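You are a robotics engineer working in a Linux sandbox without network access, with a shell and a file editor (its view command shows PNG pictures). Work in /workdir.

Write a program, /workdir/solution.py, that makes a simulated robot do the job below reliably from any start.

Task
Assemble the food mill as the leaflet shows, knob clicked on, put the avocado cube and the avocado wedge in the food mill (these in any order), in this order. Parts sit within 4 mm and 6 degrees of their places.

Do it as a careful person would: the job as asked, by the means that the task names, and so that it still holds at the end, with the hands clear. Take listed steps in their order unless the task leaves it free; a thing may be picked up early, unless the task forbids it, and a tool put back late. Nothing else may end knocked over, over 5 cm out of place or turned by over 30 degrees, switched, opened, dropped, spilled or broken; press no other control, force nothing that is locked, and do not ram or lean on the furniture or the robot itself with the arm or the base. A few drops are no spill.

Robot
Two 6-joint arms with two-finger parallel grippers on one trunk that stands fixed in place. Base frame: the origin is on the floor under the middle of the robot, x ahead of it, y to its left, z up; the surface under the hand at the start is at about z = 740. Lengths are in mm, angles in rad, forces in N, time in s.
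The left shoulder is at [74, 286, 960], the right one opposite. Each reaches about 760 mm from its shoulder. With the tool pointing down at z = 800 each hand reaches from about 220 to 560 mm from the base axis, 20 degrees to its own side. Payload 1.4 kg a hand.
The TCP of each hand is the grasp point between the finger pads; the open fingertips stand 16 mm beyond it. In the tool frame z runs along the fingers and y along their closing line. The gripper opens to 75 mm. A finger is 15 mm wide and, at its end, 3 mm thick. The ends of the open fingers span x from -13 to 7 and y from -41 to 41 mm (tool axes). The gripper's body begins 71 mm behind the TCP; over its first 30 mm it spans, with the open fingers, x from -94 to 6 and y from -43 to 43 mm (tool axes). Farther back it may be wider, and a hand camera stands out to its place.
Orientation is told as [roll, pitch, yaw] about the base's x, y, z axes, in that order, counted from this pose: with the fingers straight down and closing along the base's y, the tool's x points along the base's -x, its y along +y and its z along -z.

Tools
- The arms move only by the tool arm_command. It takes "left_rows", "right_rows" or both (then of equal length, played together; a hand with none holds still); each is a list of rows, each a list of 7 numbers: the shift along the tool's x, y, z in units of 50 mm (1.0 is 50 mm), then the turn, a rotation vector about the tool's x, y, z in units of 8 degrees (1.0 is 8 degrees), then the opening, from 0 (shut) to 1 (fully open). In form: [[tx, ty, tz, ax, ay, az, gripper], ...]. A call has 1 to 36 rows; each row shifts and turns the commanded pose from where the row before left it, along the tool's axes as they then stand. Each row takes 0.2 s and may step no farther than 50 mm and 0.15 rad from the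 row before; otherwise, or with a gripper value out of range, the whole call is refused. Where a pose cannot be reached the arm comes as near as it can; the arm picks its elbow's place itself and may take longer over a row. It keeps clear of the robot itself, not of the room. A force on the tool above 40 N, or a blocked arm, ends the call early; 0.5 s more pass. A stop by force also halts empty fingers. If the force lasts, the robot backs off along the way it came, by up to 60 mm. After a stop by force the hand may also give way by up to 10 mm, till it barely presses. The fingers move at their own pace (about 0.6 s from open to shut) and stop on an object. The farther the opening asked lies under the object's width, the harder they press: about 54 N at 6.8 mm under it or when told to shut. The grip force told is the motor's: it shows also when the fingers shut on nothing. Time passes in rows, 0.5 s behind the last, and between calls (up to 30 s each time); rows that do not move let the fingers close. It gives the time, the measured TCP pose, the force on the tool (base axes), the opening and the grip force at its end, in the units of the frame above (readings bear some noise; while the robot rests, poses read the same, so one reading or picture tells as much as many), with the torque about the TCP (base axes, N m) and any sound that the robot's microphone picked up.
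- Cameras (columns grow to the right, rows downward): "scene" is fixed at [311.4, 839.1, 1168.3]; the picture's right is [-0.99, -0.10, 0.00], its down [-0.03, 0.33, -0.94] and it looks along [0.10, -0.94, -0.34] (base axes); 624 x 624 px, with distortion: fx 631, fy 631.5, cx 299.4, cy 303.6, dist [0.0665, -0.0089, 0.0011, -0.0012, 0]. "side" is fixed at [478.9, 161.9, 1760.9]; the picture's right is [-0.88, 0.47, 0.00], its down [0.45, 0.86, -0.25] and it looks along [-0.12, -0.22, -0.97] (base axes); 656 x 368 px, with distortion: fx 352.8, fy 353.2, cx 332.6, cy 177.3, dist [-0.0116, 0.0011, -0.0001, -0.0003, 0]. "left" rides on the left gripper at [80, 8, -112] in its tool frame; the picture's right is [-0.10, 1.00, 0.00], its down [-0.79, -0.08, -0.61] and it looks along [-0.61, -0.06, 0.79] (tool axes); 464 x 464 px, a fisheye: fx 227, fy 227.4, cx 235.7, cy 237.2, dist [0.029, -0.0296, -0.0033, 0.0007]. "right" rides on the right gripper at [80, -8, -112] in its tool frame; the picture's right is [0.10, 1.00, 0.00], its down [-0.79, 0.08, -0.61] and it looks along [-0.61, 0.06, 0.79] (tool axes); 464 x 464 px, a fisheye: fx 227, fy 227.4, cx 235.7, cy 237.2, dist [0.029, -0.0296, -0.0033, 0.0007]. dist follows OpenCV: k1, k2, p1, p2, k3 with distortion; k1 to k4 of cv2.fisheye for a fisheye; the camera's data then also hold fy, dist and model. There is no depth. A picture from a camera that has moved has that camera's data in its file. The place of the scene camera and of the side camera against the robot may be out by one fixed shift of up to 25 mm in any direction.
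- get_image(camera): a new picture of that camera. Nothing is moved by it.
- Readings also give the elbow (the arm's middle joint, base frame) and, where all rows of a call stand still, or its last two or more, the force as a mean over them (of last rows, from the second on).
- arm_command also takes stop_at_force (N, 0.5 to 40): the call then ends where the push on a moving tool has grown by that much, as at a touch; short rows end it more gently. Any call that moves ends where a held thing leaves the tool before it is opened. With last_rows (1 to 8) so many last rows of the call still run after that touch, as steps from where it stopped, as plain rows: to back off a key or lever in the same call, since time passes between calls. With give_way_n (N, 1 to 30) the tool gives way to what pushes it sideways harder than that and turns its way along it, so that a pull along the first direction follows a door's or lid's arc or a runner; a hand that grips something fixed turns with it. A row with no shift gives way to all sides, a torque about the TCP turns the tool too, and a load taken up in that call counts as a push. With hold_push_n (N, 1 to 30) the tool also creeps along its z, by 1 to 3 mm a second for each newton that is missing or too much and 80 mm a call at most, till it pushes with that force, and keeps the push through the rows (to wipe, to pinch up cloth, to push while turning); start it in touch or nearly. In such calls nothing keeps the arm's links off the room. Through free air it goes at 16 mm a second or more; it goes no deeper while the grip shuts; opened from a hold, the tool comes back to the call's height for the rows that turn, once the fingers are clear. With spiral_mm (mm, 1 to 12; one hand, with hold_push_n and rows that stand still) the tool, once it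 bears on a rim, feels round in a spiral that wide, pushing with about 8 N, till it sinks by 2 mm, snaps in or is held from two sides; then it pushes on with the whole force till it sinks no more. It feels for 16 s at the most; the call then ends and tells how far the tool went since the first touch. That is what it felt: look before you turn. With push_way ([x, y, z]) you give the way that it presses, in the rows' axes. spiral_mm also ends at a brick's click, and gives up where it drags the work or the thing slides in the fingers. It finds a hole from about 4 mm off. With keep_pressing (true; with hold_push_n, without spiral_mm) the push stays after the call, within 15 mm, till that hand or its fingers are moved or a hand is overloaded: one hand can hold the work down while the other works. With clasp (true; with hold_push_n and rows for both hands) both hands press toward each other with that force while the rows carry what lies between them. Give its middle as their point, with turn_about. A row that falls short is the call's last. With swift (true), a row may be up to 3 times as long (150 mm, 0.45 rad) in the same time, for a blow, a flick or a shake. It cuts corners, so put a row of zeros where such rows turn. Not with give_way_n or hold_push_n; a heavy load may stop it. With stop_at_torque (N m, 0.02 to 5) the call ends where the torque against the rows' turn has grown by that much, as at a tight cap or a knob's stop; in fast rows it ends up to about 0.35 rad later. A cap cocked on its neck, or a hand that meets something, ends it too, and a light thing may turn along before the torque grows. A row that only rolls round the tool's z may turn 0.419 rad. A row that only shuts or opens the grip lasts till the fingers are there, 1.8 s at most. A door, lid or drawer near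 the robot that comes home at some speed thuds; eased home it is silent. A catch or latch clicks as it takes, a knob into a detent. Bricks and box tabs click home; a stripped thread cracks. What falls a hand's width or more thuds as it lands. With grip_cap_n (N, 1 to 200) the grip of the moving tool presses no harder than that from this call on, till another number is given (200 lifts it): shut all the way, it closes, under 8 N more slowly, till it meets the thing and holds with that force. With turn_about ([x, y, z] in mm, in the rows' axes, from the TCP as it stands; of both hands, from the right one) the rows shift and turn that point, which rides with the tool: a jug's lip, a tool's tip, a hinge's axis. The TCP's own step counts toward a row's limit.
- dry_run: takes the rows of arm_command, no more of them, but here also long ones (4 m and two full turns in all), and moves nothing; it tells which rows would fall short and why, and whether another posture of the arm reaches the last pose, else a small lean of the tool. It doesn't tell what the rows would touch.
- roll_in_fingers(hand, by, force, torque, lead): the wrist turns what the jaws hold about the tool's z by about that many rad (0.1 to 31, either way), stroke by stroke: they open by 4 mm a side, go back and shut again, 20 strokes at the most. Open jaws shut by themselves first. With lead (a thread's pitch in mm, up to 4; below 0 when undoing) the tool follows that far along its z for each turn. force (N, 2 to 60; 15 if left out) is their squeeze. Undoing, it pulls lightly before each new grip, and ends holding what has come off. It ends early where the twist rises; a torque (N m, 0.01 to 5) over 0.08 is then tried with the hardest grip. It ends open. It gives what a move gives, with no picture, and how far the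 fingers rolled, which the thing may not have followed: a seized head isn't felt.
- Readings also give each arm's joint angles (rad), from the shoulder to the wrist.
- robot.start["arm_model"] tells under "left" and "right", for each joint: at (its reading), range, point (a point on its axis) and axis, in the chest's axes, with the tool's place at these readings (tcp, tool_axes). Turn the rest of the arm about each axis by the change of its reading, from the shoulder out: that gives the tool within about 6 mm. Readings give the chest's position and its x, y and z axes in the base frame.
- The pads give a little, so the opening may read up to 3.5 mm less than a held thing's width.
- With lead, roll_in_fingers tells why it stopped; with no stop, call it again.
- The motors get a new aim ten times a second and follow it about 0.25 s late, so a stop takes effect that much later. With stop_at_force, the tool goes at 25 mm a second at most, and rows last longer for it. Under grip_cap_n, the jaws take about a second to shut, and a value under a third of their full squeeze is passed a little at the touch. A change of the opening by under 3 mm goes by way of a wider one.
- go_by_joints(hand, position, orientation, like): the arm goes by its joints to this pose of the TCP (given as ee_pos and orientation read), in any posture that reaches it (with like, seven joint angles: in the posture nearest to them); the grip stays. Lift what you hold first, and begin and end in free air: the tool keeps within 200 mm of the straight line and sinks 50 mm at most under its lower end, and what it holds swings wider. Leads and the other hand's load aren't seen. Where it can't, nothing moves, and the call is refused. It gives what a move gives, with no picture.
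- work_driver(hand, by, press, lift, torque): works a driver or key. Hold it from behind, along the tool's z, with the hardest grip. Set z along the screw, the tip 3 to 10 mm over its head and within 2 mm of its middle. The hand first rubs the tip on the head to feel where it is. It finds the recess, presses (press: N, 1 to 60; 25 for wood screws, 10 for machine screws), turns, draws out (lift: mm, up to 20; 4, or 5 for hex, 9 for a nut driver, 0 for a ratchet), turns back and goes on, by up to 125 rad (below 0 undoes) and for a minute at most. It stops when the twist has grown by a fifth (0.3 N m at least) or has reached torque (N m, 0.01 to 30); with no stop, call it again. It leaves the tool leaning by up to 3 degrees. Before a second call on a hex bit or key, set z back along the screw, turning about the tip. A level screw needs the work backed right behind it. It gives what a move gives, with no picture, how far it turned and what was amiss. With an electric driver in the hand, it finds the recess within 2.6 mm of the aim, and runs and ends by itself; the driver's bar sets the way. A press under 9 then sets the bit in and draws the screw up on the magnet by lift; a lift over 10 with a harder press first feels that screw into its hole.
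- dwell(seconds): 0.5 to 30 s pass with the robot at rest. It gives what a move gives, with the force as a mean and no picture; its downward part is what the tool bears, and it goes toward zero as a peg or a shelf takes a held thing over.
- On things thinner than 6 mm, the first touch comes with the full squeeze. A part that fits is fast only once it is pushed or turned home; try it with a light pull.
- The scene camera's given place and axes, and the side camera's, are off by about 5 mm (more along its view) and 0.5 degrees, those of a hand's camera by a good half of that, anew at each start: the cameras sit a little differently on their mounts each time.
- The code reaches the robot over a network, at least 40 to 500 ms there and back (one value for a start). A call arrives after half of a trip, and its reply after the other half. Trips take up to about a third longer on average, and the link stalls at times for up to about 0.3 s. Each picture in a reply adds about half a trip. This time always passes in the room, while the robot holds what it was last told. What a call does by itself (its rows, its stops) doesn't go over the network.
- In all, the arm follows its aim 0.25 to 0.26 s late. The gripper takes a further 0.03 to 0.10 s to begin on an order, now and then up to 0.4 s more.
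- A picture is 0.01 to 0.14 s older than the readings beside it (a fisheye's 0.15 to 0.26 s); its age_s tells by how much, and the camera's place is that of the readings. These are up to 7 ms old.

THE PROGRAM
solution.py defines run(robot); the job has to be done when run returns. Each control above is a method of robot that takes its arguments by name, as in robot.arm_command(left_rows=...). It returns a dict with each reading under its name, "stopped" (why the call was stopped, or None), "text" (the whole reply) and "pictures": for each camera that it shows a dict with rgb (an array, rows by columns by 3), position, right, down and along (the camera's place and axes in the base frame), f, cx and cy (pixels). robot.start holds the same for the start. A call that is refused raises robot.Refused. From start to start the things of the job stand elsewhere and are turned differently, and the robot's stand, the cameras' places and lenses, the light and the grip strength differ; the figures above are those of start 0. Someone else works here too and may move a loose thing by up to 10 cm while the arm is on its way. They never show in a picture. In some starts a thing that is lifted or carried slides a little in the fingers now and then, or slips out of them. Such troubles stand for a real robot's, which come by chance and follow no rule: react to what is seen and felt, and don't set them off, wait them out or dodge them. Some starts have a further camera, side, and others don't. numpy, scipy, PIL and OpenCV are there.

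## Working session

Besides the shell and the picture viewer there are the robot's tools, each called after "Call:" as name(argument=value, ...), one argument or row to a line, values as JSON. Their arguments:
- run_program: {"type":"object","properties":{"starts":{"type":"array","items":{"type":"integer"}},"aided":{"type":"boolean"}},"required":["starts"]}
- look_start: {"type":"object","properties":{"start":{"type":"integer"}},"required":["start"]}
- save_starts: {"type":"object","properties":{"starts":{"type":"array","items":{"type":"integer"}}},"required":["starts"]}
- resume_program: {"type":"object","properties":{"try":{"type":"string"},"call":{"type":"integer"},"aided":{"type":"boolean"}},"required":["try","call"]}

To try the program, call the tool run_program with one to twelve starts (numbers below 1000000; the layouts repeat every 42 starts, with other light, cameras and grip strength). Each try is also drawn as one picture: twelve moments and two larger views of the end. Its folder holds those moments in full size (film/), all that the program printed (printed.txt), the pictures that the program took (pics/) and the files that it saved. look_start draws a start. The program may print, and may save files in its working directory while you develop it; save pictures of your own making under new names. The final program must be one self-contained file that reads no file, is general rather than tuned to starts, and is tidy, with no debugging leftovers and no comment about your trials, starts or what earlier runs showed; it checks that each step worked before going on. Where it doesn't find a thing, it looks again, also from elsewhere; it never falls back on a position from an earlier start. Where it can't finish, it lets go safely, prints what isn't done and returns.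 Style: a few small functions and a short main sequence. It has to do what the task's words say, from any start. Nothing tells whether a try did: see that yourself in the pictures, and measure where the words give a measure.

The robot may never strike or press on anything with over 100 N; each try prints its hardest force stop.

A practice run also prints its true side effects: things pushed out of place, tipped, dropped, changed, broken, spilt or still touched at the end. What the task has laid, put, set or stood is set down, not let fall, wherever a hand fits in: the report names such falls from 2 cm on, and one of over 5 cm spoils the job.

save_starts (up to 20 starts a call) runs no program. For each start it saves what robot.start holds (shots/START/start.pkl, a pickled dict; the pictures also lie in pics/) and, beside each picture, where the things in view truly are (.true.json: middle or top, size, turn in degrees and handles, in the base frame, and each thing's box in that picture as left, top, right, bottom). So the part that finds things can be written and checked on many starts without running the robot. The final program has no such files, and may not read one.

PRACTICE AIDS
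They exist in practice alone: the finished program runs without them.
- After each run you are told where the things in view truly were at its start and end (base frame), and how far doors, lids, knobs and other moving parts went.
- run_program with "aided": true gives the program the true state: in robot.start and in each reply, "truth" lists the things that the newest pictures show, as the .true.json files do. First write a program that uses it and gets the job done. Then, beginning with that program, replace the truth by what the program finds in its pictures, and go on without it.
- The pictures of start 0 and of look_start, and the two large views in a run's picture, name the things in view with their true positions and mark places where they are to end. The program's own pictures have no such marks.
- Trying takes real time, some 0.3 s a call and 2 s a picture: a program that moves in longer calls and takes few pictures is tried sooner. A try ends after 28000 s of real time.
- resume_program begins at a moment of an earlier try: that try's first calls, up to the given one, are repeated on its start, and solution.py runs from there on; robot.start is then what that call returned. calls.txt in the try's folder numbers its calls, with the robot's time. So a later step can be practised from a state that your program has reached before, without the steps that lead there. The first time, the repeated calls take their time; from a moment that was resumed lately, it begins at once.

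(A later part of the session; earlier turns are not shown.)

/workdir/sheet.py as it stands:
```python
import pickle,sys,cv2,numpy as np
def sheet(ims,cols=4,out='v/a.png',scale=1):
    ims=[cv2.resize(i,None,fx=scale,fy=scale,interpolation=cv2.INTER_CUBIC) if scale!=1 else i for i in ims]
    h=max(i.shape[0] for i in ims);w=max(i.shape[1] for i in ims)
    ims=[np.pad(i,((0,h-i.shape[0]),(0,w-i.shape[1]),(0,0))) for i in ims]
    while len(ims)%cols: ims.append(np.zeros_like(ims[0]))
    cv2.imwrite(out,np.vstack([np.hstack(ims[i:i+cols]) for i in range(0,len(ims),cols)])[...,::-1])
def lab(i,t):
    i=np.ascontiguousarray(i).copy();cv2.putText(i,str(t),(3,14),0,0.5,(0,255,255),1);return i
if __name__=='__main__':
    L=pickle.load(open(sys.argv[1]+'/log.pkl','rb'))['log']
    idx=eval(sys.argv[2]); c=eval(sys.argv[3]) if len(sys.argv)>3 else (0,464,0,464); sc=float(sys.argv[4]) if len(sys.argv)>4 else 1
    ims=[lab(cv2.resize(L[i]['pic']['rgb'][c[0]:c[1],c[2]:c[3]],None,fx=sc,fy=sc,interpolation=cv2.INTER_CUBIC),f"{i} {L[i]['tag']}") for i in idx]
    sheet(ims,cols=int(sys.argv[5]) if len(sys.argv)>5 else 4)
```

```bash
cd /workdir; cat src/j_look.py src/k_steps.py
```

```text
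# ---------------------------------------------------------------- looking

SURVEY = [  # for the left hand: x, y, heading, pitch, roll
    (300, 330, 0, -10, 0), (290, 120, -20, -10, 0), (430, 0, -40, 20, 0), (545, 40, -25, 30, 0),
    (550, 140, -15, 30, -80), (540, 360, 10, 22, 0), (400, 290, 70, 20, 0), (380, 380, -80, 20, 0)]
FIRM, LEVEL, TILTED = np.array([[0.3, 0.3, 0.3, 0.1, 0.1, 0.5], [4, 4, 3, 0.1, 0.1, 6], [4, 4, 3, 6, 6, 6]])
HELD = np.array([2, 0.4, 2, 0.7, 4, 0.7])


def tour(arms, shift):
    """Pictures from all over the counter, one arm after the other."""
    views = []
    for arm in arms:
        for x, y, *angles in SURVEY:
            heading, pitch, roll = np.radians(angles)
            arm.travel(pointing([x, -arm.side * (y + shift), 945], -arm.side * heading, pitch) @ spin('z', arm.side * roll))
            views.append(arm.look(0.8))
        arm.park()
    return views


def learn_camera(arm, views):
    """Where an arm's camera truly sits, and the counter's colour in it."""
    for view in views:
        mask_hands(view)
    arm.mount, arm.wood, arm.sight = find_mount(views[2:6]), wood_tone(views), views[0]
    for view in views:
        view.correct(view.error)
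        mask_hands(view, (view.tool, view.width))


def survey(arms, atlas, shift):
    """Look the counter over with the free hands. The first time, this also tells how far the joints are from their readings."""
    views, first = tour([arm for arm in arms if not arm.load], shift), len(atlas.views)
    for arm in arms * (first == 0):
        learn_camera(arm, [view for view in views if view.arm is arm])
    for view in views:
        atlas.add(view, 30)
    atlas.adjust([8, 4, 2, 1, 0.7], first)
    atlas.anchor(first)
    atlas.adjust([6, 4, 2, 1, 0.7, 0.5, 0.5], first)
    for arm in arms * (first == 0):
        arm.usual_offset = np.median([view.error for view in views if view.arm is arm], 0)
    return Volume(views)


def mill_parts():
    return [BASIN] + [step.thing for step in STEPS if step.done and step.base]


def locate_mill(volume):
    """Find the basin, or the hopper on it; what is in there has moved along."""
    placed = [BASIN] + [step.thing for step in STEPS if step.done]
    mark, frames = placed[:2][-1], [thing.frame for thing in placed]
    before = mark.frame
    for thing in THINGS:
        thing.frame = None
    found = find(mark, volume, [36 * (mark is HOPPER)], [before] * (before is not None))
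    for thing, frame in zip(placed, frames):
        thing.frame = frame if found is None else found if thing is mark else found @ inv(before) @ frame


def locate(volume, holding):
    """Find the mill and, unless a hand is busy holding, all loose things. What doesn't show is left where it was last seen."""
    before = {thing: thing.frame for thing in THINGS}
    locate_mill(volume)
    for thing in [thing for thing in THINGS if thing.frame is None and not holding]:
        hints = [before[thing]] * (before[thing] is not None)
        hints += [seat(step, azimuth(hint[:3, 0])) for hint in hints for step in STEPS if step.thing is thing and step.base in mill_parts()]
        floors = [0, 4, 12] * 2 + [42] * STEPS[0].done if thing.size < 70 else [0] + [36] * bool(hints)
        thing.frame = find(thing, volume, floors, hints)
    for thing in THINGS:
        thing.frame = before[thing] if thing.frame is None else thing.frame
        if thing.frame is None and thing not in (DISH, BOARD):
            raise Trouble(f'the {thing.name} is not in sight')
    if not holding:
        orient_knob(volume.views)
        CLUTTER.skin = clutter(volume, skins(THINGS))


def cover(view, *but):
    """Points on all that may hide something in a view: the things and the other hand."""
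    other = view.arm.other
    hand = np.vstack([finger_skins(other.width, 1.2), block([-94, -45, -100], [6, 45, -62])])
    return np.vstack([obstacles(CLUTTER, *but), apply(other.tool, hand)])


def best_move(things, views, moves, doubt=0.003):
    """The one of these moves that puts the things' outlines on the views' edges best; each mm costs this doubt."""
    centre = things[0].centre
    drift = norm(apply(moves, centre[None])[:, 0] - centre, axis=1) + norm(six(moves)[:, 3:], axis=1) / 2
    score = -doubt * len(views) * drift
    for view in views:
        depth, outlines = depth_picture(view, cover(view)), []
        for thing in things:
            points, ways, edges = np.hsplit(thing.outline(view, thing.frame), 3)
            outlines.append(np.hstack([apply(thing.frame, points), ways @ thing.frame[:3, :3].T, edges]))
        outline = np.vstack(outlines)
        outline = outline[visible(view, outline[:, :3], depth)]
        if len(outline) > 10:
            score += edge_score(view, moves, outline[::len(outline) // 150 + 1])
    return moves[score.argmax()]


def shifts(way, sideways, lengthways=0.0):
    """Moves across a direction and along it, up to these distances."""
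    steps = [np.arange(-reach, reach + 0.1, 1.5) for reach in (lengthways, sideways, sideways)]
    return pose(grid(*steps) @ np.linalg.svd(way[None])[2])


def relocate(view, move):
    """Take it that a view's hand truly is where this move brings it."""
    view.correct(inverse(view.arm.side, move @ view.tool) - view.q)
    view.arm.correct(view.error)


def observe(spreads, views, reaches=(5, 4, 3, 2, 1.5)):
    """Fit things, each with how far it may be off, and the views to each other; a held thing is off in the tool's axes.
    Gives the share of each thing's outline that showed where it should."""
    things, count = list(spreads), len(spreads)
    holders = {view.arm.load: j for j, view in enumerate(views)}
    pivots = [views[holders[thing]].tool @ pose(PAD) if thing in holders else pose(thing.centre) for thing in things]
    centre, starts = things[0].centre, [inv(pivot) @ thing.frame for pivot, thing in zip(pivots, things)]

    def drift(x, j):
        return about(centre, nudge(x[..., 6 * (count + j):][..., :6]))

    def moved(x, i):
        frame = pivots[i] @ nudge(x[..., 6 * i:6 * i + 6]) @ starts[i]
        return drift(x, holders[things[i]]) @ frame if things[i] in holders else frame

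    spread = np.r_[np.ravel(list(spreads.values())), np.outer([view.play for view in views], [1, 1, 1, 0.12, 0.12, 0.12]).ravel()]
    x, hits, counts = fit(things, views, lambda x, i, j: inv(drift(x, j)) @ moved(x, i), spread, reaches,
                          [cover(view, *things) for view in views])
    for j, view in enumerate(views):
        relocate(view, drift(x, j))
    for i, thing in enumerate(things):
        thing.frame = moved(x, i)
        if thing in holders:
            arm = views[holders[thing]].arm
            arm.hold = inv(arm.tool) @ thing.frame
    return dict(zip(things, hits.sum(1) / (counts.sum(1) + 5)))
# ---------------------------------------------------------------- handling

def squared(grip):
    """A skew grip as it is once the closing fingers have turned the piece."""
    skew = wrap(4 * azimuth(grip[:3, 1])) / 4
    return spin('z', -skew) @ grip


def pick(arm, step, grip):
    thing, views = step.thing, []
    arm.opening = step.opening
    arm.travel(lifted(thing.frame @ grip, step.clear + 45))
    for reach, heights in (((15, 0), [step.clear + 20, step.clear]), ((1.5, 18), [8, 0]), ((0, 3), [])):
        views.append(arm.look())
        thing.frame = best_move([thing], views[-1:], shifts(thing.centre - views[0].eye, *reach)) @ thing.frame
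        if observe({thing: LEVEL if level(thing.frame) else TILTED}, views)[thing] < 0.35:
            raise Trouble(f'the {thing.name} is not where it was')
        views[-1].play = 0.6
        for height in heights:
            arm.shift(lifted(thing.frame @ grip, height))
    arm.set_fingers(0, step.force)
    if not step.widths[0] < arm.width < step.widths[1]:
        let_go(arm, step, step.opening)
        step.doubt[int(arm.side > 0)] += gap(grip, step.poses)[1] < 25
        raise Trouble(f'the fingers missed the {thing.name}')
    hold = nudge(six(inv(arm.tool) @ thing.frame @ grip) * [1, 0, 1, 0, 1, 0]) @ inv(grip if step.base else squared(grip))
    if thing is KNOB:
        before = KNOB.frame
        orient_knob(views)
        hold = hold @ inv(before) @ KNOB.frame
    arm.load, arm.hold = thing, hold
    for _ in range(3):
        arm.shift(lifted(arm.tool, 10))


def let_go(arm, step, opening):
    arm.load = None
    arm.set_fingers(opening)
    top = lifted(arm.tool, step.clear + 15)
    arm.shift(lifted(arm.tool, 12))
    arm.shift(top)


def bring_to(arm, goal, height):
    """Move the held thing to a height over its goal; gives how far above that it stays."""
    return arm.shift(lifted(goal, height) @ inv(arm.hold))


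def set_down(arm, step, goal, settled):
    arm.travel(lifted(goal, 40) @ inv(arm.hold))
    for height in (25, 12, 5, 1, -3, -6, -9):
        if bring_to(arm, goal, height) > 2.5 and height < 5:
            break
    let_go(arm, step, arm.width + SPARE)
    step.thing.frame = settled


def post_watcher(arm, spot, tools):
    """Bring the other hand's camera to where it sees this one's work from the side, if there is such a place."""
    for view in viewpoints(arm.other, spot, tools):
        aims = arm.other.route(view)
        if arm.other.can_follow(aims):
            return arm.other.send(aims)


def slides(arm):
    """The moves by which a held thing may have slid between the pads."""
    step = min(100 / arm.load.size, 5)
    x, z, turn = grid(np.arange(-9, 9.1, 1.5), np.arange(-9, 9.1, 1.5), step * np.arange(-8, 9)).T
    pivot = arm.tool @ pose(PAD)
    return pivot @ pose(np.c_[x, 0 * x, z]) @ spin('y', np.radians(turn)) @ inv(pivot)


def register(arm, views, first):
    thing, mill = arm.load, mill_parts()
    if first:
        for view in views:
            relocate(view, inv(best_move(mill, [view], shifts(UP, 12))))
        thing.frame = best_move([thing], views, slides(arm), 0.01) @ thing.frame
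    spread = HELD * (1 if first else 0.4) * [1, 1, 1, 1, min(1, (thing.size / 60) ** 1.5), 1]
    if observe({thing: spread, **{part: FIRM * first for part in mill}}, views)[mill[:2][-1]] < 0.25:
        raise Trouble('the mill is not where it was')


def watch(arm, first=False):
    """Bring what is known of the held thing and of both hands' places at the mill up to date."""
    register(arm, [arm.look(3 if first else 1), arm.other.look(3 if first else 0.3)], first)


def align(arm, step, goal):
    """Come down until the held thing is just over its way in."""
    for attempt in range(4):
        for heights in ([25, 14], [8, 4]):
            for height in heights:
                bring_to(arm, goal, step.entry + height)
            watch(arm)
        if norm((step.thing.frame - goal)[:2, 3]) < step.tolerance * (1 + attempt / 3):
            return
        bring_to(arm, goal, step.entry + 40)
    raise Trouble(f'the {step.thing.name} does not come over its place')


def lower(arm, step, goal):
    """Come down until the held thing is at its goal or bears on something; gives its height over the goal."""
    for height in np.linspace(step.entry + 4, -2, int(step.entry / 12) + 4)[1:]:
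        if bring_to(arm, goal, height) > 5:
            break
    watch(arm)
    return (step.thing.frame - goal)[2, 3]


def click(arm):
    """Press on the knob, harder and harder, until it snaps."""
    start = arm.aim
    for _ in range(4):
        if 'snap' not in arm.heard:
            arm.push(np.outer([0.5, 1, 1, 1], -4 * UP))
    arm.send(slide(arm.aim, start, np.linspace(0.2, 1, 5)))


def seat_part(arm, step, goal):
    arm.heard = ''
    for _ in range(3):
        align(arm, step, goal)
        height = lower(arm, step, goal)
        if step.thing is KNOB and height < 8:
            click(arm)
        if 'snap' in arm.heard if step.thing is KNOB else height < (3.5 if step.base else 20):
            return
        bring_to(arm, goal, step.entry + 40)
    if step.thing is KNOB:  # its hole may be at the other end
        arm.hold = arm.hold @ KNOB_FLIP
    raise Trouble(f'the {step.thing.name} does not go home')


def sits(step, goal, views):
    """Whether a part shows in its seat."""
    share = observe({step.thing: TILTED / 2, **{part: 0 * FIRM for part in mill_parts()}}, views)[step.thing]
    return share > 0.15 and np.abs(step.thing.frame - goal)[:3, 3].max() < 4 and norm(step.thing.frame[2, :2]) < 0.1


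def shows_in_hopper(thing, views):
    """Whether there is avocado where a piece was let go, or just below."""
    places = thing.centre + grid(*[np.arange(-15, 16, 3)] * 2, np.arange(-25, 6, 3))
    green = [sample(colours(view)[..., GREEN] * view.clear, view.project(places)).mean() for view in views]
    shows_in_hopper.green = green
    return max(green) > 0.1


def insert(arm, step, goal):
    tools = lifted(goal @ inv(arm.hold), np.linspace(0, step.entry + 40, 4))
    arm.travel(tools[-1])
    post_watcher(arm, goal[:3, 3] + step.entry * UP, tools)
    watch(arm, True)
    goal = seat(step, azimuth(goal[:3, 0])) if step.base else goal
    seat_part(arm, step, goal)
    step.done = step.thing is KNOB
    let_go(arm, step, arm.width + SPARE)
    views = [arm.look(2), arm.other.look(0.3)]
    step.done = step.done or (sits(step, goal, views) if step.base else shows_in_hopper(step.thing, views))
    if not step.done:
        raise Trouble(f'the {step.thing.name} is not in its place')
    arm.other.park()


def in_hopper(thing):
    *across, height = apply(inv(HOPPER.frame), thing.centre[None])[0]
    return norm(across) < 60 and 0 < height < RIM


def do(arms, step):
    """Bring a thing to its place, putting it down and gripping it anew on the way if need be."""
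    step.done = step.done or not step.base and not any(arm.load for arm in arms) and in_hopper(step.thing)
    for _ in range(4):
        if step.done:
            return
        arm = next((arm for arm in arms if arm.load), None)
        if not arm:
            arm, grip = choose_grip(arms, step)
            pick(arm, step, grip)
        goals = choose_goal(arms, arm, step)
        (insert if len(goals) == 1 else set_down)(arm, step, *goals)
        arm.park()
    if not step.done:
        raise Trouble(f'the {step.thing.name} does not come into a good grip')


def clear_away(arms):
    for arm in sorted(arms, key=lambda arm: arm.side * arm.tool[1, 3]):
        arm.restart()


def give_up(arms):
    """Put down what is still held, and take the hands away."""
    step = next(step for step in STEPS if not step.done)
    clear_away(arms)
    for arm in [arm for arm in arms if arm.load]:
        rests = resting_poses(arm.load)
        set_down(arm, step, *rests[hold_costs([arm], step, inv(arm.hold)[None], rests[:, 0], 60).argmin()])
        arm.park()


def run(robot):
    arms, atlas = [Arm(robot, 'left'), Arm(robot, 'right')], Atlas()
    arms[0].other, arms[1].other = arms[1], arms[0]
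    for shift in [0, 30, -20] * 3:
        try:
            clear_away(arms)
            locate(survey(arms, atlas, shift), any(arm.load for arm in arms))
            for step in STEPS:
                do(arms, step)
            return print('The mill is assembled and both pieces of avocado are in it.')
        except (Trouble, robot.Refused) as trouble:
            print(f'Trouble: {trouble}.')
    print('Not done:', ', '.join(step.thing.name for step in STEPS if not step.done))
    with contextlib.suppress(Trouble, robot.Refused):
        give_up(arms)
```

```bash
cd /workdir; cat dbg.py; cat r1.py; cat build.py; cat ob.py; cat lg.sh; cat sh.py; ls runs
```

```text
# development harness: recording, overlays, state for resuming
import pickle, time, traceback, os, json, functools
np.set_printoptions(precision=1, suppress=True, linewidth=200)
NAMES = dict(zip([t.name for t in THINGS], ['yellow pudding basin', 'mill hopper', 'blue tasting dish', 'oak peg board', 'sieve disc', 'crank paddle', 'avocado wedge', 'avocado cube', 'lock knob', 'coil spring']))
LOG = open('log.txt', 'w', buffering=1)
_print = print
def note(*a): _print(f'[{D.n} {D.t:.0f}s]', *a, file=LOG)
class D: n = 0; t = 0; truth = {}; k = 0; arms = []
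class Recorder:
    def __init__(s, robot): s.robot, s.start, s.Refused = robot, robot.start, robot.Refused; s.f = open('rec.pk', 'wb')
    def __getattr__(s, name):
        if name.startswith('__'): raise AttributeError(name)
        def call(**k):
            r = getattr(s.robot, name)(**k); D.n += 1; D.t = r.get('t', D.t)
            for t in r.get('truth') or []: D.truth[t['name']] = t
            if r.get('stopped'): note('STOPPED', r['stopped'])
            for l in r.get('text', '').split('\n') if name == 'arm_command' else []:
                if l.split(':')[0].replace('right_', '').replace('left_', '') not in ('t', 'ee_pos', 'orientation', 'wrist_force', 'torque', 'width', 'finger_force', 'joint angles', 'elbow', 'chest position', 'chest axes', 'mean force', 'truth', '') and 'joints allow' not in l: note('TEXT', l[:300])
            if name == 'dry_run' and 'short' in r['text']: note('DRY', r['text'][:120])
            pickle.dump((D.n, name, k, {a: b for a, b in r.items() if a != 'pictures'}), s.f); s.f.flush()
            return r
        return call
def tr(th):
    t = D.truth.get(NAMES[th.name]); b = D.truth.get(NAMES['basin'])
    return f"T{np.array(t['centre'])} y{t['yaw']:.0f} t{t['tilt']}" if t else ''
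def tiltof(F): return np.degrees(np.arccos(np.clip(F[2, 2], -1, 1)))
def draw(view, items, size=400, pad=14, text='', focus=None):
    Dp = depth_picture(view, np.vstack([apply(f, s.skin) for s, f in items]))
    P = [apply(f, s.outline(view, f, 2.0)[:, :3]) for s, f in items]
    A = view.project(apply(items[0][1], items[0][0].skin[::5]))
    P = [view.project(p[visible(view, p, Dp)]) for p in P]
    c = (A.min(0) + A.max(0)) / 2; r = min(232, max(45, (A.max(0) - A.min(0)).max() / 2 + pad)); k = size / 2 / r
    M = np.array([[k, 0, size / 2 - k * c[0]], [0, k, size / 2 - k * c[1]]])
    im = cv2.warpAffine(view.rgb, M, (size, size), flags=cv2.INTER_CUBIC)
    for p, col in zip(P, [(0, 255, 0), (0, 80, 255), (255, 0, 255), (0, 255, 255), (255, 255, 0), (255, 0, 0), (255, 255, 255)] * 3):
        for u in p @ M[:, :2].T + M[:, 2]: cv2.circle(im, (int(u[0] * 4), int(u[1] * 4)), 3, col, -1, cv2.LINE_AA, 2)
    cv2.putText(im, text, (3, 14), 0, 0.5, (0, 255, 255), 1)
    return im
_fit = fit
def fit(shapes, views, place, *a, **k):
    out = _fit(shapes, views, place, *a, **k); D.last = (shapes, views, place, out); return out
def packview(v): return {**{k: x for k, x in v.__dict__.items() if k in ('width', 'play', 'q', 'error', 'frame', 'eye', 'tool', 'focal', 'centre', 'lens')}, 'arm': v.arm.name, 'rgb': cv2.imencode('.png', v.rgb)[1], 'clear': cv2.imencode('.png', v.clear)[1]}
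def state():
    return dict(n=D.n, done=[s.done for s in STEPS], frames=[t.frame for t in THINGS], clutter=CLUTTER.skin.astype(np.float32), arms=[{k: (v.name if k == 'load' and v else v) for k, v in a.__dict__.items() if k not in ('robot', 'other', 'reply', 'sight')} | {'sight': packview(a.sight) if hasattr(a, 'sight') else None} for a in D.arms])
def unpack(d, arms):
    v = View.__new__(View); v.__dict__.update(d); v.arm = arms[d['arm'] == 'right']; v.rgb = cv2.imdecode(d['rgb'], -1); v.clear = cv2.imdecode(d['clear'], -1); return v
def restore(S, arms):
    for t, f in zip(THINGS, S['frames']): t.frame = f
    for s, d in zip(STEPS, S.get('done', [])): s.done = d
    if 'clutter' in S: CLUTTER.skin = S['clutter']
    for a, d in zip(arms, S['arms']):
        a.__dict__.update(d); a.load = next((t for t in THINGS if t.name == d['load']), None); a.sight = d.get('sight') and unpack(d['sight'], arms)
_observe = observe
def observe(spreads, views, *a, **k):
    before = {t: t.frame for t in spreads}; D.k += 1; tb = [v.tool[:3, 3] for v in views]
    pickle.dump((dict(state(), clutter=np.zeros((1, 3))), {t.name: s for t, s in spreads.items()}, [packview(v) for v in views], dict(D.truth)), open(f'o{D.k:03d}.pk', 'wb'))
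    out = _observe(spreads, views, *a, **k); shapes, vs, place, (x, hits, counts) = D.last
    cv2.imwrite(f'o{D.k:03d}.jpg', np.hstack([draw(v, [(s, s.frame) for i, s in enumerate(shapes)], text=f'{D.k} {v.arm.name}') for j, v in list(enumerate(vs))[-2:]])[..., ::-1])
    th = shapes[0]; rel = th.frame[:3, 3] - (DISC.frame[:3, 3] if DISC in shapes[1:] else shapes[-1].frame[:3, 3])
    note(f'o{D.k}', th.name, 'moved', th.centre - apply(before[th], th.middle[None])[0], 'drift', *[v.tool[:3, 3] - t for v, t in zip(views, tb) if v.play], f'tilt{tiltof(th.frame):.1f}', f'rel{rel}' if len(shapes) > 1 else f'z{th.frame[2, 3]:.1f}', ' '.join(f'{s.name[:3]}' + '/'.join(f'{h / (c + 1e-9):.2f}({c:.0f})' for h, c in zip(hits[i], counts[i])) for i, s in enumerate(shapes[:1] + shapes[1:]) if i == 0 or i == len(shapes) - 1), tr(th))
    return out
def traced(f, show):
    @functools.wraps(f)
    def g(*a, **k):
        out = f(*a, **k); m = show(out, *a, **k)
        if m: note(m)
        return out
    return g
def force(a): return np.array(a.reply.get(a.name + '_mean force', a.reply[a.name + '_wrist_force']))
#(Arm.settle, lambda o, a, t, *x, **k: f'  settle {a.tool[:3, 3] - t[:3, 3]} {gap(a.tool, t)[1]:.1f}deg F{force(a)}')
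Arm.shift = traced(Arm.shift, lambda o, a, t, *x, **k: f'    shift {a.tool[:3, 3] - t[:3, 3]} z{a.tool[2, 3]:.1f} lag{forward(a.side, a.q)[:3, 3] - a.aim[:3, 3]} F{force(a)} w{a.width}')
Arm.travel = traced(Arm.travel, lambda o, a, t, *x, **k: f'  travel {a.name} {t[:3, 3]} off {a.tool[:3, 3] - t[:3, 3]} {gap(a.tool, t)[1]:.1f}deg' if norm(a.tool[:3, 3] - t[:3, 3]) > 9 or a.load else '')
Arm.set_fingers = traced(Arm.set_fingers, lambda o, a, *x, **k: f"  fingers {a.width} {a.reply[a.name + '_finger_force']}N")
def desc(side, tool): return f"h{np.degrees(azimuth(-tool[:3, 0])):.0f} p{np.degrees(np.arctan2(-tool[2, 0], -tool[2, 2])):.0f} q{inverse(side, tool)}"
choose_grip = traced(choose_grip, lambda o, arms, st: f'GRIP {st.thing.name} {o[0].name} {desc(o[0].side, st.thing.frame @ o[1])} {plan.cost:.1f}')
choose_goal = traced(choose_goal, lambda o, arms, a, st: f'GOAL {"mill" if len(o) == 1 else "rest"} {o[0][:3, 3]} {desc(a.side, o[0] @ inv(a.hold))} {plan.cost:.1f}')
sits = traced(sits, lambda o, st, goal, v: f'SITS {o} {(st.thing.frame - goal)[:3, 3]}')
shows_in_hopper = traced(shows_in_hopper, lambda o, *x: f'GREEN {o} {shows_in_hopper.green}')
lower = traced(lower, lambda o, *x: f'LOWER {o:.1f}')
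find = traced(find, lambda o, t, *x: f'  find {t.name} {find.share:.2f} ' + ('NONE ' if o is None else f'{apply(o, t.middle[None])[0]} t{tiltof(o):.0f} ') + tr(t))
orient_knob = traced(orient_knob, lambda o, v: f'  knob tilt {tiltof(KNOB.frame):.0f} {1e5 * hole_contrast(KNOB.frame, v):.2f} {1e5 * hole_contrast(KNOB.frame @ KNOB_FLIP, v):.2f}')
def print(*a): note('PRINT', *a); _print(*a)
best_move = traced(best_move, lambda o, th, *x: f'  best_move {th[0].name} {apply(o, th[0].centre[None])[0] - th[0].centre} {norm(six(o)[3:]):.0f}deg')
_init = Arm.__init__
def init(a, *x): _init(a, *x); D.arms.append(a)
Arm.__init__ = init
_do = do
def do(arms, step):
    if not step.done: pickle.dump(state(), open(f'state{D.n}.pk', 'wb')); note('==== DO', step.thing.name)
    return _do(arms, step)
_locate = locate
def locate(volume, *a):
    pickle.dump((state(), [packview(v) for v in volume.views], dict(D.truth)), open(f'survey{D.n}.pk', 'wb')); return _locate(volume, *a)
_run = run
def run(robot):
    robot = Recorder(robot)
    try: (resumed if 'resumed' in globals() else _run)(robot)
    except Exception: note(traceback.format_exc()); print(traceback.format_exc()[-300:])
    pickle.dump(state(), open(f'state{D.n}.pk', 'wb'))
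def revive(robot, path):
    arms = [Arm.__new__(Arm), Arm.__new__(Arm)]; S = pickle.load(open('/workdir/runs/' + path, 'rb')); restore(S, arms); D.n = S['n']; D.arms = arms
    for a, o in zip(arms, arms[::-1]): a.robot, a.other = robot, o
    r = robot.dwell(seconds=0.5)
    for a in arms: a.read(r)
    return arms
def resumed(robot):
    arms = revive(robot, '015_start18/state187.pk')
    frames, CLUTTER.skin = pickle.load(open('/workdir/sv/0018.loc', 'rb'))
    KNOB.frame = frames[THINGS.index(KNOB)]
    for step in STEPS[4:5]:
        bring(arms, step)
import glob,sys
s='\n\n'.join(open(f).read().rstrip()+'\n' for f in sorted(glob.glob('/workdir/src/*.py')))
for f in sys.argv[1:]: s+='\n\n'+open(f).read()
open('/workdir/solution.py','w').write(s);print(len(s.splitlines()),'lines')
from dev import *
NAMES=dict(zip([t.name for t in THINGS],['yellow pudding basin','mill hopper','blue tasting dish','oak peg board','sieve disc','crank paddle','avocado wedge','avocado cube','lock knob','coil spring']))
BY={t.name:t for t in THINGS}
def unpack(d,arms):
    v=View.__new__(View);v.__dict__.update(d);v.arm=arms[d['arm']=='right'];v.rgb=cv2.imdecode(d['rgb'],-1);v.clear=cv2.imdecode(d['clear'],-1);return v
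def restore(S):
    arms=[Arm.__new__(Arm),Arm.__new__(Arm)]
    for t,f in zip(THINGS,S['frames']): t.frame=f
    CLUTTER.skin=S['clutter']
    for s,d in zip(STEPS,S.get('done',[])): s.done=d
    for a,d,o in zip(arms,S['arms'],arms[::-1]):
        a.__dict__.update(d);a.other=o;a.load=BY.get(d['load']);a.sight=d.get('sight') and unpack(d['sight'],arms)
        if 'tool' not in d: a.correct(a.offset)
    return arms
def obs(run,k):
    S,sp,V,T=pickle.load(open(f'runs/{run}/o{k:03d}.pk','rb'));arms=restore(S)
    return arms,{BY[n]:s for n,s in sp.items()},[unpack(v,arms) for v in V],{t:T.get(NAMES[t.name]) for t in THINGS}
def state(run,n=None):
    if n is None: n=max(int(f.split('state')[1][:-3]) for f in glob.glob(f'runs/{run}/state*.pk'))
    return restore(pickle.load(open(f'runs/{run}/state{n}.pk','rb')))
def rectified(view,centre,half=100,size=800):
    """upright pinhole picture towards centre"""
    z=unit(centre-view.eye);x=unit(np.cross(z,UP));y=np.cross(z,x);u=np.linspace(-half,half,size)
    P=centre+u[None,:,None]*x+u[:,None,None]*y
    im=cv2.remap(view.rgb,view.project(P).astype(np.float32),None,cv2.INTER_CUBIC);d=norm(centre-view.eye)
    def proj(p): q=p-view.eye;return (np.stack([q@x,q@y],-1)/(q@z)[...,None]*d+half)*(size-1)/2/half
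    return im,proj
def dots(im,p,col=(0,255,0),r=3):
    for u in p: cv2.circle(im,(int(u[0]*4),int(u[1]*4)),r,col,-1,cv2.LINE_AA,2)
def survey_(name):
    S,V,T=pickle.load(open(name if '/' in str(name) else f'sv/{int(name):04d}.pk','rb'));arms=restore(S)
    V=[dict(v,play=0.8) for v in V]
    return arms,[unpack(v,arms) for v in V],{t:T.get(NAMES[t.name]) for t in THINGS}|{n:t for n,t in T.items() if n not in NAMES.values()}
SV=sorted(int(f[3:7]) for f in glob.glob('sv/????.pk'))
def tiltof(F): return np.degrees(np.arccos(np.clip(F[2,2],-1,1)))
def align_truth(T):
    """rigid planar map from truth to the survey's frame"""
    A=np.array([T[t]['centre'][:2] for t in (BASIN,DISH,DISC,CUBE,WEDGE)]);B=np.array([t.centre[:2] for t in (BASIN,DISH,DISC,CUBE,WEDGE)])
    a,b=A-A.mean(0),B-B.mean(0);ang=np.arctan2((a[:,0]*b[:,1]-a[:,1]*b[:,0]).sum(),(a*b).sum())
    return pose([*B.mean(0),0])@spin('z',ang)@pose([*-A.mean(0),0])
#!/bin/bash
# lg.sh RUN [from] [to] : condensed log between call numbers
awk -v a=${2:-0} -v b=${3:-99999} '{n=substr($1,2)+0} $1!~/^\[/ || (n>=a && n<=b)' runs/$1/log.txt | sed 's/  */ /g; s/\[ /[/g' | cut -c1-${W:-200}
import sys,cv2,numpy as np
from sheet import sheet
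run=sys.argv[1];idx=eval(sys.argv[2]);cols=int(sys.argv[3]) if len(sys.argv)>3 else 2;sc=float(sys.argv[4]) if len(sys.argv)>4 else 1
sheet([cv2.imread(f'runs/{run}/o{i:03d}.jpg')[...,::-1] for i in idx],cols,scale=sc)
004_start2
005_start2
006_start4
007_start2
008_start126
008_start47
008_start50
008_start51
008_start58
008_start59
008_start65
008_start67
008_start69
008_start73
008_start77
008_start86
009_start2
009_start4
010_start0
010_start2
011_start3
011_start6
012_start3
012_start6
013_start0
014_start18
014_start3
015_start18
015_start3
016_start18
017_start18
018_start18
019_start3
019_start6
020_start3
020_start6
```

```bash
cd /workdir; ./lg.sh 020_start6 | head -90; cat dev.py
```

```text
[3 8s] fingers 75.1 0.0N
[7 17s] fingers 74.9 0.1N
[26 64s] fingers 75.1 0.1N
[44 110s] fingers 74.9 0.0N
[44 110s] find basin 0.80 [372.8 109.5 774.7] t0 T[370. 111. 776.] y-96 t0
[44 110s] find hopper 0.69 [417.5 354.2 774.3] t0 T[413. 355. 774.] y86 t0
[44 110s] find dish 0.73 [220.7 66.1 745.8] t0 T[219. 66. 744.] y-78 t0
[44 110s] find board 0.48 [298.8 -99.5 756.5] t0 T[299. -96. 757.] y-91 t0
[44 110s] find disc 0.85 [469.8 -83.4 794.9] t0 T[469. -81. 793.] y-95 t0
[44 110s] find paddle 0.80 [310.3 -69.6 799.3] t2 T[310. -68. 800.] y-1 t2
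[44 110s] find avocado wedge 0.90 [227. 37.5 754.4] t0 T[226. 38. 756.] y-72 t0
[44 110s] find avocado cube 0.88 [214.9 94.6 755. ] t0 T[213. 95. 756.] y-84 t0
[44 110s] find knob 0.90 [207.4 -53.3 747.1] t0 T[207. -53. 749.] y156 t0
[44 110s] find spring 0.50 [370. -209. 747.9] t0 T[370. -207. 750.] y0 t0
[44 110s] knob tilt 0 0.00 -0.14
[44 110s] ==== DO hopper
[44 110s] GRIP hopper left h86 p10 q[-0.3 0.6 1.8 0.7 1.7 1.2] 0.2
[46 144s] best_move hopper [1.2 1.7 0.4] 0deg
[46 144s] o1 hopper moved [-0. 1.3 -0.6] drift tilt0.1 z740.1 hop0.84(800) T[413. 355. 774.] y86 t0
[47 147s] shift [1.4 -0.1 0.4] z846.8 lag[1.2 0.1 4.3] F[-0.4 -0.1 1.3] w36.9
[48 149s] shift [0.3 -0.1 -1.1] z825.3 lag[1.3 -0.1 3.4] F[0.8 0.5 1. ] w36.9
[49 149s] best_move hopper [0. 0. 0.] 0deg
[49 149s] o2 hopper moved [0.1 1.1 -0.5] drift [0.1 1.1 -0.5] tilt0.1 z739.6 hop0.85(802)/0.78(933) T[413. 355. 774.] y86 t0
[50 152s] shift [1. -0.3 -1.2] z810.7 lag[2.2 0.4 2.7] F[0.3 -0.1 1.2] w36.9
[51 153s] shift [-0.8 -0.5 0. ] z803.9 lag[1.4 -0.1 2.8] F[0.3 0.1 1.2] w36.9
[52 153s] best_move hopper [0. 0. 0.] 0deg
[52 153s] o3 hopper moved [-0. 0.8 -0.1] drift [-0. 0.8 -0.1] [0. 0.7 -0.1] tilt0.1 z739.5 hop0.85(799)/0.78(940)/0.72(1064) T[413. 355. 774.] y86 t0
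[53 157s] fingers 21.7 53.7N
[54 159s] shift [-4. -1. -9.1] z803.5 lag[-3. -1. -7.6] F[-0.4 -0.2 -3.7] w21.7
[55 161s] shift [-0.7 0.3 -0.6] z812.9 lag[-3.6 -0.7 -8.3] F[-0.2 -0.3 -3.5] w21.7
[56 162s] shift [0.3 -0.2 0.4] z823.3 lag[-3.2 -0.9 -8. ] F[-0. -0.1 -3.4] w21.7
[56 162s] GOAL mill [372.8 109.5 775.7] h30 p10 q[0.3 0.7 1.5 0.9 1.7 0.8] 0.0
[57 167s] travel left [456.2 157.6 896.7] off [-0.1 1.7 -3. ] 0.9deg
[61 175s] best_move basin [0. 0. 0.] 0deg
[61 175s] best_move basin [-3. -12. 0.] 0deg
[61 175s] best_move hopper [-0. -0. -0.6] 1deg
[61 175s] o4 hopper moved [2.9 -3. -1.3] drift [2.7 -2.5 -0.8] [-2.3 2. -1.5] tilt1.2 rel[3. -2.3 89.6] hop0.64(934)/0.13(680) bas0.00(0)/0.12(277) T[403. 132. 863.] y32 t2
[61 175s] PRINT Trouble: the mill is not where it was.
[63 185s] travel left [290. 400. 1000.] off [1.8 0.7 -1.5] 0.2deg
[67 196s] fingers 74.9 0.0N
[86 243s] fingers 74.9 0.0N
[86 243s] find basin 0.73 [372.5 108.9 774.9] t0 T[370. 111. 776.] y-96 t0
[86 243s] ==== DO hopper
[86 243s] GOAL mill [372.5 108.9 775.9] h30 p12 q[0.3 0.7 1.5 0.9 1.7 0.8] 0.0
[87 262s] travel left [455.4 156.6 899.5] off [-0.5 1.7 -3.7] 0.7deg
[91 269s] best_move basin [0. 0. 0.] 0deg
[91 269s] best_move basin [-6. 4.5 0. ] 0deg
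[91 269s] best_move hopper [0. 0. -0.] 0deg
[91 269s] o5 hopper moved [-1.4 -2.4 1.3] drift [-1.2 -2.5 1.3] [-1.1 3.2 0.8] tilt1.9 rel[-1.6 0.8 91.4] hop0.63(952)/0.43(589) bas0.00(0)/0.53(239) T[402. 132. 864.] y31 t3
[92 274s] shift [0.2 0.6 -1.3] z882.6 lag[-0.1 2.3 -4.3] F[1.4 -0.6 -1.3] w21.7
[93 275s] shift [0.7 -0.2 2. ] z874.8 lag[0.6 2.2 -2.2] F[-1.3 0.1 -1.4] w21.7
[95 275s] o6 hopper moved [-0.4 -0.4 -0.5] drift [-0.3 -0.4 -0.8] [-0. 0.1 0.2] tilt1.1 rel[1.3 -0.1 68.7] hop0.60(956)/0.45(584) bas0.00(0)/0.49(198) T[404. 132. 842.] y31 t2
[96 279s] shift [0.3 -0.6 0.1] z866.0 lag[1.2 1.6 -1.6] F[1.3 -0.7 -0.7] w21.7
[97 280s] shift [-0.5 -0.2 -0.8] z861.0 lag[0.6 1.4 -2.5] F[1.5 -0.8 -1.3] w21.7
[99 280s] o7 hopper moved [-0.4 -0.2 -0. ] drift [-0.3 -0.1 -0.1] [-0. 0.1 0.1] tilt0.5 rel[-1.4 0.5 58. ] hop0.64(955)/0.50(525) bas0.00(0)/0.47(183) T[402. 133. 831.] y30 t1
[100 284s] shift [-1.1 -0.3 -1.5] z854.4 lag[-0.3 1.4 -3.6] F[1.1 -1.1 -1.7] w21.7
[101 285s] shift [0.9 0.1 0.8] z850.6 lag[0.6 1.5 -2.7] F[-2.3 0.2 -1.2] w21.7
[102 287s] shift [1. 0.3 5.5] z849.3 lag[1.6 1.8 2.8] F[3. -1.4 1.7] w21.7
[104 287s] o8 hopper moved [0.2 0.3 0.8] drift [0.2 0.2 0.7] [0.1 -0.1 -0.2] tilt0.3 rel[1.7 0.7 46.3] hop0.56(952)/0.52(537) bas0.00(0)/0.31(155) T[405. 133. 819.] y30 t1
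[104 287s] LOWER 10.3
[105 291s] shift [-3. 0.4 -12.4] z885.0 lag[-0.6 2. -9.6] F[-1.5 0.7 -3.7] w21.7
[106 293s] shift [1. -0.4 2.4] z884.8 lag[0.5 1.7 -7.2] F[3.6 -1.1 -1.4] w21.7
[107 294s] shift [1.3 -0.7 4.2] z875.7 lag[1.6 1.1 -3. ] F[0.6 -0.3 -0.6] w21.7
[109 294s] o9 hopper moved [0.4 0.7 -0.8] drift [0.4 0.7 -0.7] [-0.2 0. 0.3] tilt0.3 rel[2.4 -0.2 71.3] hop0.59(947)/0.52(584) bas0.00(0)/0.45(202) T[405. 133. 844.] y30 t1
[110 298s] shift [0. 0.3 0.4] z866.1 lag[1.7 1.4 -2.1] F[0.3 -0.1 -0.9] w21.7
[111 299s] shift [0.6 0. 0.4] z862.1 lag[2.2 1.4 -1.7] F[-0.3 -0.1 -1. ] w21.7
[113 299s] o10 hopper moved [-0.3 -0.1 0.5] drift [-0.2 -0.1 0.4] [-0. 0.1 0.1] tilt0.2 rel[0.5 0.4 59.1] hop0.56(949)/0.52(524) bas0.00(0)/0.49(181) T[404. 133. 832.] y30 t1
[114 302s] shift [-1.2 0.9 -0.9] z854.5 lag[1.1 2.6 -2.3] F[-0.3 -0.4 -0.9] w21.7
[115 304s] shift [-1.2 -0.4 -0.3] z849.1 lag[-0.2 2.2 -2.6] F[-1.1 0.9 0.3] w21.7
[116 305s] shift [-0.8 0.8 5.5] z848.9 lag[-1. 3. 2.9] F[-1.6 0.4 1.2] w21.7
[118 305s] o11 hopper moved [-0.3 0.1 0.5] drift [-0.3 0. 0.5] [0.1 -0.1 -0.1] tilt0.3 rel[-1.1 1. 46.6] hop0.57(951)/0.54(549) bas0.00(0)/0.39(155) T[402. 133. 819.] y30 t1
[118 305s] LOWER 10.6
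[119 310s] shift [0.8 -1.1 -13. ] z884.4 lag[0.5 2.1 -10.1] F[-0.9 0.2 -3.3] w21.7
[120 311s] shift [0.8 -0.7 3.2] z885.6 lag[1.3 1.4 -6.9] F[4.7 -1.5 -1.9] w21.7
[121 313s] shift [0.4 -0.4 3.8] z875.1 lag[1.5 1. -3.1] F[2.1 -0.3 -0.9] w21.7
[123 313s] o12 hopper moved [0.5 0.6 -0.8] drift [0.4 0.6 -0.6] [-0.1 -0. 0.1] tilt0.3 rel[1.4 -0.3 71. ] hop0.60(955)/0.52(587) bas0.00(0)/0.47(199) T[405. 132. 844.] y31 t1
[124 317s] shift [-1.6 0.6 0.1] z865.9 lag[-0.2 1.6 -2.8] F[-3. 1.3 -1.9] w21.7
[125 318s] shift [-1. 0.5 -0.7] z861.1 lag[-1.2 2.2 -3.5] F[-3.1 1.1 -2.1] w21.7
[127 318s] o13 hopper moved [-0.3 0.1 -0. ] drift [-0.4 0.1 0.2] [-0. 0.1 0.1] tilt0.5 rel[-1.2 0.6 58.1] hop0.63(956)/0.51(524) bas0.00(0)/0.49(181) T[403. 133. 831.] y30 t1
[128 321s] shift [2.4 -0.3 2.4] z858.5 lag[1.7 2.1 -1. ] F[-1. 0.3 -0.6] w21.7
[129 323s] shift [-0.3 -0.3 -0.7] z849.4 lag[1.3 1.8 -1.7] F[0.6 -0.5 -1.4] w21.7
[130 325s] shift [-0. -1.7 2. ] z846.1 lag[1.3 0.2 0.3] F[-1.9 0.4 -0.7] w21.7
[131 326s] shift [-0.5 -1.3 2.9] z841.1 lag[0.8 -1.1 3.3] F[3.5 -1.2 1.8] w21.7
[133 326s] o14 hopper moved [-0.5 0.2 0.9] drift [-0.4 0.2 0.6] [0.1 -0. -0.1] tilt0.3 rel[-1.1 -1. 38.8] hop0.59(948)/0.64(524) bas0.00(0)/0.74(78) T[403. 130. 811.] y30 t1
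[133 326s] LOWER 2.8
[134 331s] fingers 34.0 0.0N
[135 333s] shift [-3. 1.2 -8.2] z845.5 lag[-2.1 -0. -4.9] F[1.1 -0.3 -1.9] w34.0
[136 335s] shift [0.4 -0.3 0.4] z879.1 lag[-1.3 -0.3 -4.7] F[-0.6 0.1 -1.1] w34.0
[138 335s] o15 hopper moved [-0.1 0.6 -0.9] drift [0.4 0.1 -0.2] [-0. -0. 0.1] tilt1.0 rel[-1.4 -0.3 38. ] hop0.71(881)/0.62(559) bas0.00(0)/0.18(157) T[403. 130. 810.] y30 t0
[138 335s] SITS True [-1.4 -0.3 2. ]
import glob,pickle,json,time,sys
for f in sorted(glob.glob('/workdir/src/*.py')): exec(compile(open(f).read(),f,'exec'))
from sheet import sheet,lab
np.set_printoptions(precision=2,suppress=True,linewidth=200)
def picframe(p):
    return pose(p['position'],Rotation.from_matrix(np.array([p['right'],p['down'],p['along']]).T).as_matrix())
def readframe(r,h): return pose(r[h+'_ee_pos'],Rotation.from_euler('xyz',r[h+'_orientation']).as_matrix())@spin('y',np.pi)
def draw(view,items,size=464,pad=12,g=1,centre=None,r=None,text=''):
    D=depth_picture(view,np.vstack([np.zeros((0,3))]+[apply(f,s.skin) for s,f in items if isinstance(s,Shape)]))
    P=[apply(f,s.outline(view,f,2.0)[:,:3] if isinstance(s,Shape) else s) for s,f in items]
    P=[view.project(p[visible(view,p,D)] if isinstance(s,Shape) else p) for p,(s,f) in zip(P,items)]
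    A=np.vstack(P) if sum(map(len,P)) else np.array([[0,0],[464,464.]])
    c=(A.min(0)+A.max(0))/2 if centre is None else np.array(centre,float);r=r or min(232,(A.max(0)-A.min(0)).max()/2+pad);k=size/2/r
    M=np.array([[k,0,size/2-k*c[0]],[0,k,size/2-k*c[1]]])
    im=cv2.warpAffine((255*(view.rgb/255.)**g).astype(np.uint8),M,(size,size),flags=cv2.INTER_CUBIC)
    for p,col in zip(P,[(0,255,0),(0,80,255),(255,0,255),(0,255,255),(255,255,0),(255,0,0),(255,255,255)]*3):
        for u in p@M[:,:2].T+M[:,2]: cv2.circle(im,(int(u[0]*4),int(u[1]*4)),3,col,-1,cv2.LINE_AA,2)
    return lab(im,text)
```

```bash
cd /workdir; ./lg.sh 020_start3 | grep -v shift | head -60; ls runs/020_start3 | head -20
```

```text
[3 7s] fingers 75.2 0.1N
[7 15s] fingers 75.0 0.1N
[26 55s] fingers 75.2 0.1N
[44 94s] fingers 75.0 0.2N
[44 94s] find basin 0.89 [368.7 45.9 775.4] t0 T[368. 42. 776.] y22 t0
[44 94s] find hopper 0.78 [467.2 319.5 775.1] t0 T[471. 313. 774.] y74 t0
[44 94s] find dish 0.84 [536.8 14. 747.5] t0 T[537. 8. 744.] y-108 t0
[44 94s] find board 0.58 [452.2 -181.2 756.7] t0 T[449. -186. 757.] y-96 t0
[44 94s] find disc 0.82 [584.3 -116. 794.6] t0 T[581. -123. 793.] y-90 t0
[44 94s] find paddle 0.83 [465.8 -154.5 800.2] t2 T[463. -160. 800.] y-6 t2
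[44 94s] find avocado wedge 0.87 [529.1 -13.3 755.2] t0 T[528. -20. 756.] y-102 t0
[44 94s] find avocado cube 0.94 [546.2 42.4 755. ] t0 T[546. 36. 756.] y-114 t0
[44 94s] find knob 0.94 [283.7 -210.3 748.1] t0 T[280. -212. 749.] y109 t0
[44 94s] find spring 0.60 [336.8 -260.8 750.1] t0 T[332. -263. 750.] y116 t0
[44 94s] knob tilt 0 0.00 -0.25
[44 94s] ==== DO hopper
[44 94s] GRIP hopper left h76 p10 q[-0.2 0.7 1.5 0.8 1.7 1.1] 0.4
[46 128s] best_move hopper [0. 0. 0.] 0deg
[46 128s] o1 hopper moved [-0.3 0.1 -0.6] drift tilt0.2 z740.4 hop0.85(795) T[471. 313. 774.] y74 t0
[49 132s] best_move hopper [0. 0. 0.] 0deg
[49 132s] o2 hopper moved [-0. 0.9 -0.1] drift [-0. 0.9 -0.1] tilt0.2 z740.3 hop0.85(792)/0.81(944) T[471. 313. 774.] y74 t0
[52 136s] best_move hopper [0. 0. 0.] 0deg
[52 136s] o3 hopper moved [-0.4 0.3 -0.1] drift [-0.4 0.4 -0.1] [-0.4 0.3 -0. ] tilt0.2 z740.2 hop0.86(788)/0.81(943)/0.75(1045) T[471. 313. 774.] y74 t0
[53 139s] fingers 21.7 54.2N
[56 143s] GOAL mill [368.7 45.9 776.4] h-120 p10 q[0.9 0.7 1.4 0.9 1.4 -1.1] 0.2
[58 152s] travel left [320.8 -37.1 898.1] off [-0.6 -0.8 -5.2] 0.9deg
[59 152s] DRY right hand would fall short: row 11, 12, 13, 14, 15, 16, 17, 18, 19, 20, 21, 22, 23, 24, 25 (row 11: the arm would meet 
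[60 152s] DRY right hand would fall short: row 10, 11, 12, 13, 14, 15, 16, 17, 18, 19, 20, 21, 22, 23 (row 10: the arm would meet the 
[64 162s] best_move basin [0. 0. 0.] 0deg
[64 162s] best_move basin [-6. 3. 0.] 0deg
[64 162s] best_move hopper [0. 0. -0.6] 1deg
[64 162s] o4 hopper moved [4.6 -3.4 -0.6] drift [3.9 -3.5 -0.1] [-2.2 0.6 -2.8] tilt2.6 rel[1. -4.2 86.8] hop0.70(955)/0.63(622) bas0.00(0)/0.43(259) T[350. 11. 859.] y-120 t1
[68 167s] o5 hopper moved [-0.3 0.3 0.1] drift [-0.2 0.5 0.2] [-0.1 -0.2 -0. ] tilt0.2 rel[-0.7 0.6 69.4] hop0.72(958)/0.62(596) bas0.00(0)/0.43(230) T[347. 17. 841.] y-120 t2
[72 170s] o6 hopper moved [-0.4 0.1 0.1] drift [-0.5 0.1 0.1] [0. -0.1 -0.1] tilt0.4 rel[-1.7 0.6 58. ] hop0.71(961)/0.62(524) bas0.00(0)/0.40(210) T[346. 17. 830.] y-120 t2
[77 175s] o7 hopper moved [-0.5 0.6 0.6] drift [-0.6 0.6 0.6] [0.1 -0.1 -0.1] tilt0.3 rel[-1.8 0.9 48.2] hop0.71(956)/0.60(580) bas0.00(0)/0.49(186) T[347. 17. 820.] y-120 t2
[77 175s] LOWER 12.2
[82 180s] o8 hopper moved [0.2 -0.4 -0.9] drift [0.2 -0.3 -0.8] [-0.1 0. 0.2] tilt0.2 rel[-2.4 1.3 70.8] hop0.71(956)/0.61(594) bas0.00(0)/0.42(234) T[346. 17. 842.] y-120 t2
[86 184s] o9 hopper moved [-0.7 -0.2 0.4] drift [-0.7 -0.3 0.3] [0.1 0. -0. ] tilt0.3 rel[-1.7 -0.7 57.9] hop0.72(957)/0.64(534) bas0.00(0)/0.53(206) T[347. 15. 830.] y-120 t2
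[91 188s] o10 hopper moved [-0.5 -0.2 1.3] drift [-0.5 -0.5 0.2] [0.1 0.1 -0.1] tilt1.3 rel[-0.5 -0.6 48.2] hop0.71(935)/0.58(583) bas0.00(0)/0.53(179) T[347. 14. 819.] y-120 t3
[91 188s] LOWER 12.2
[96 194s] o11 hopper moved [1.3 0.9 -0.4] drift [1.2 0.9 -0.4] [-0.2 -0. 0.2] tilt0.3 rel[0.3 -0.4 71.6] hop0.72(937)/0.60(600) bas0.00(0)/0.43(235) T[348. 16. 843.] y-120 t2
[100 198s] o12 hopper moved [-0.1 0. 0.1] drift [-0.1 0.1 0.1] [0. -0.1 -0. ] tilt0.2 rel[-1.2 0.9 57.9] hop0.71(933)/0.64(532) bas0.00(0)/0.49(207) T[347. 17. 830.] y-120 t2
[105 202s] o13 hopper moved [-0.7 0.2 0.8] drift [-0.7 0.2 0.6] [0.1 -0.1 -0.1] tilt0.7 rel[-0.2 0.3 48.8] hop0.70(935)/0.61(586) bas0.00(0)/0.49(187) T[348. 16. 820.] y-120 t3
[105 202s] LOWER 12.8
[106 206s] PRINT Trouble: the hopper does not go home.
[109 214s] fingers 75.0 0.0N
[112 223s] travel left [290. 400. 1000.] off [3.4 -0.2 -4.2] 0.7deg
[131 264s] fingers 75.0 0.1N
[131 264s] find basin 0.81 [368.5 45.5 775.3] t0 T[368. 42. 776.] y21 t0
[131 264s] ==== DO hopper
[131 264s] GOAL mill [368.5 45.5 776.3] h-120 p12 q[0.9 0.6 1.5 0.8 1.4 -1.1] 0.2
[132 285s] travel left [319.7 -36.9 899.4] off [-1.4 1.2 -2.9] 1.1deg
[133 285s] DRY right hand would fall short: row 11, 12, 13, 14, 15, 16, 17, 18, 19, 20, 21, 22, 23, 24, 25 (row 11: the arm would meet 
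[134 285s] DRY right hand would fall short: row 12, 13, 14, 15, 16, 17, 18, 19, 20, 21, 22, 23, 24, 25 (row 12: the arm would meet the 
[135 285s] DRY right hand would fall short: row 12, 13, 14, 15, 16, 17, 18, 19, 20, 21 (row 12: the arm would meet the other arm; short
[136 285s] DRY right hand would fall short: row 12, 13, 14, 15, 16, 17, 18, 19, 20, 21, 22, 23, 24, 25, 26 (row 12: the arm would meet 
[137 285s] DRY right hand would fall short: row 11, 12, 13, 14, 15, 16, 17, 18, 19, 20, 21, 22, 23 (row 11: the arm would meet the othe
[138 285s] DRY right hand would fall short: row 11, 12, 13, 14, 15, 16, 17, 18, 19, 20, 21, 22 (row 11: the arm would meet the other ar
[139 285s] DRY right hand would fall short: row 12, 13, 14, 15, 16, 17, 18, 19, 20, 21, 22, 23 (row 12: the arm would meet the other ar
[140 285s] DRY right hand would fall short: row 11, 12, 13, 14, 15, 16, 17, 18, 19, 20, 21, 22, 23, 24, 25 (row 11: the arm would meet 
calls.txt
film
film.png
log.txt
o001.jpg
o001.pk
o002.jpg
o002.pk
o003.jpg
o003.pk
o004.jpg
o004.pk
o005.jpg
o005.pk
o006.jpg
o006.pk
o007.jpg
o007.pk
o008.jpg
o008.pk
```

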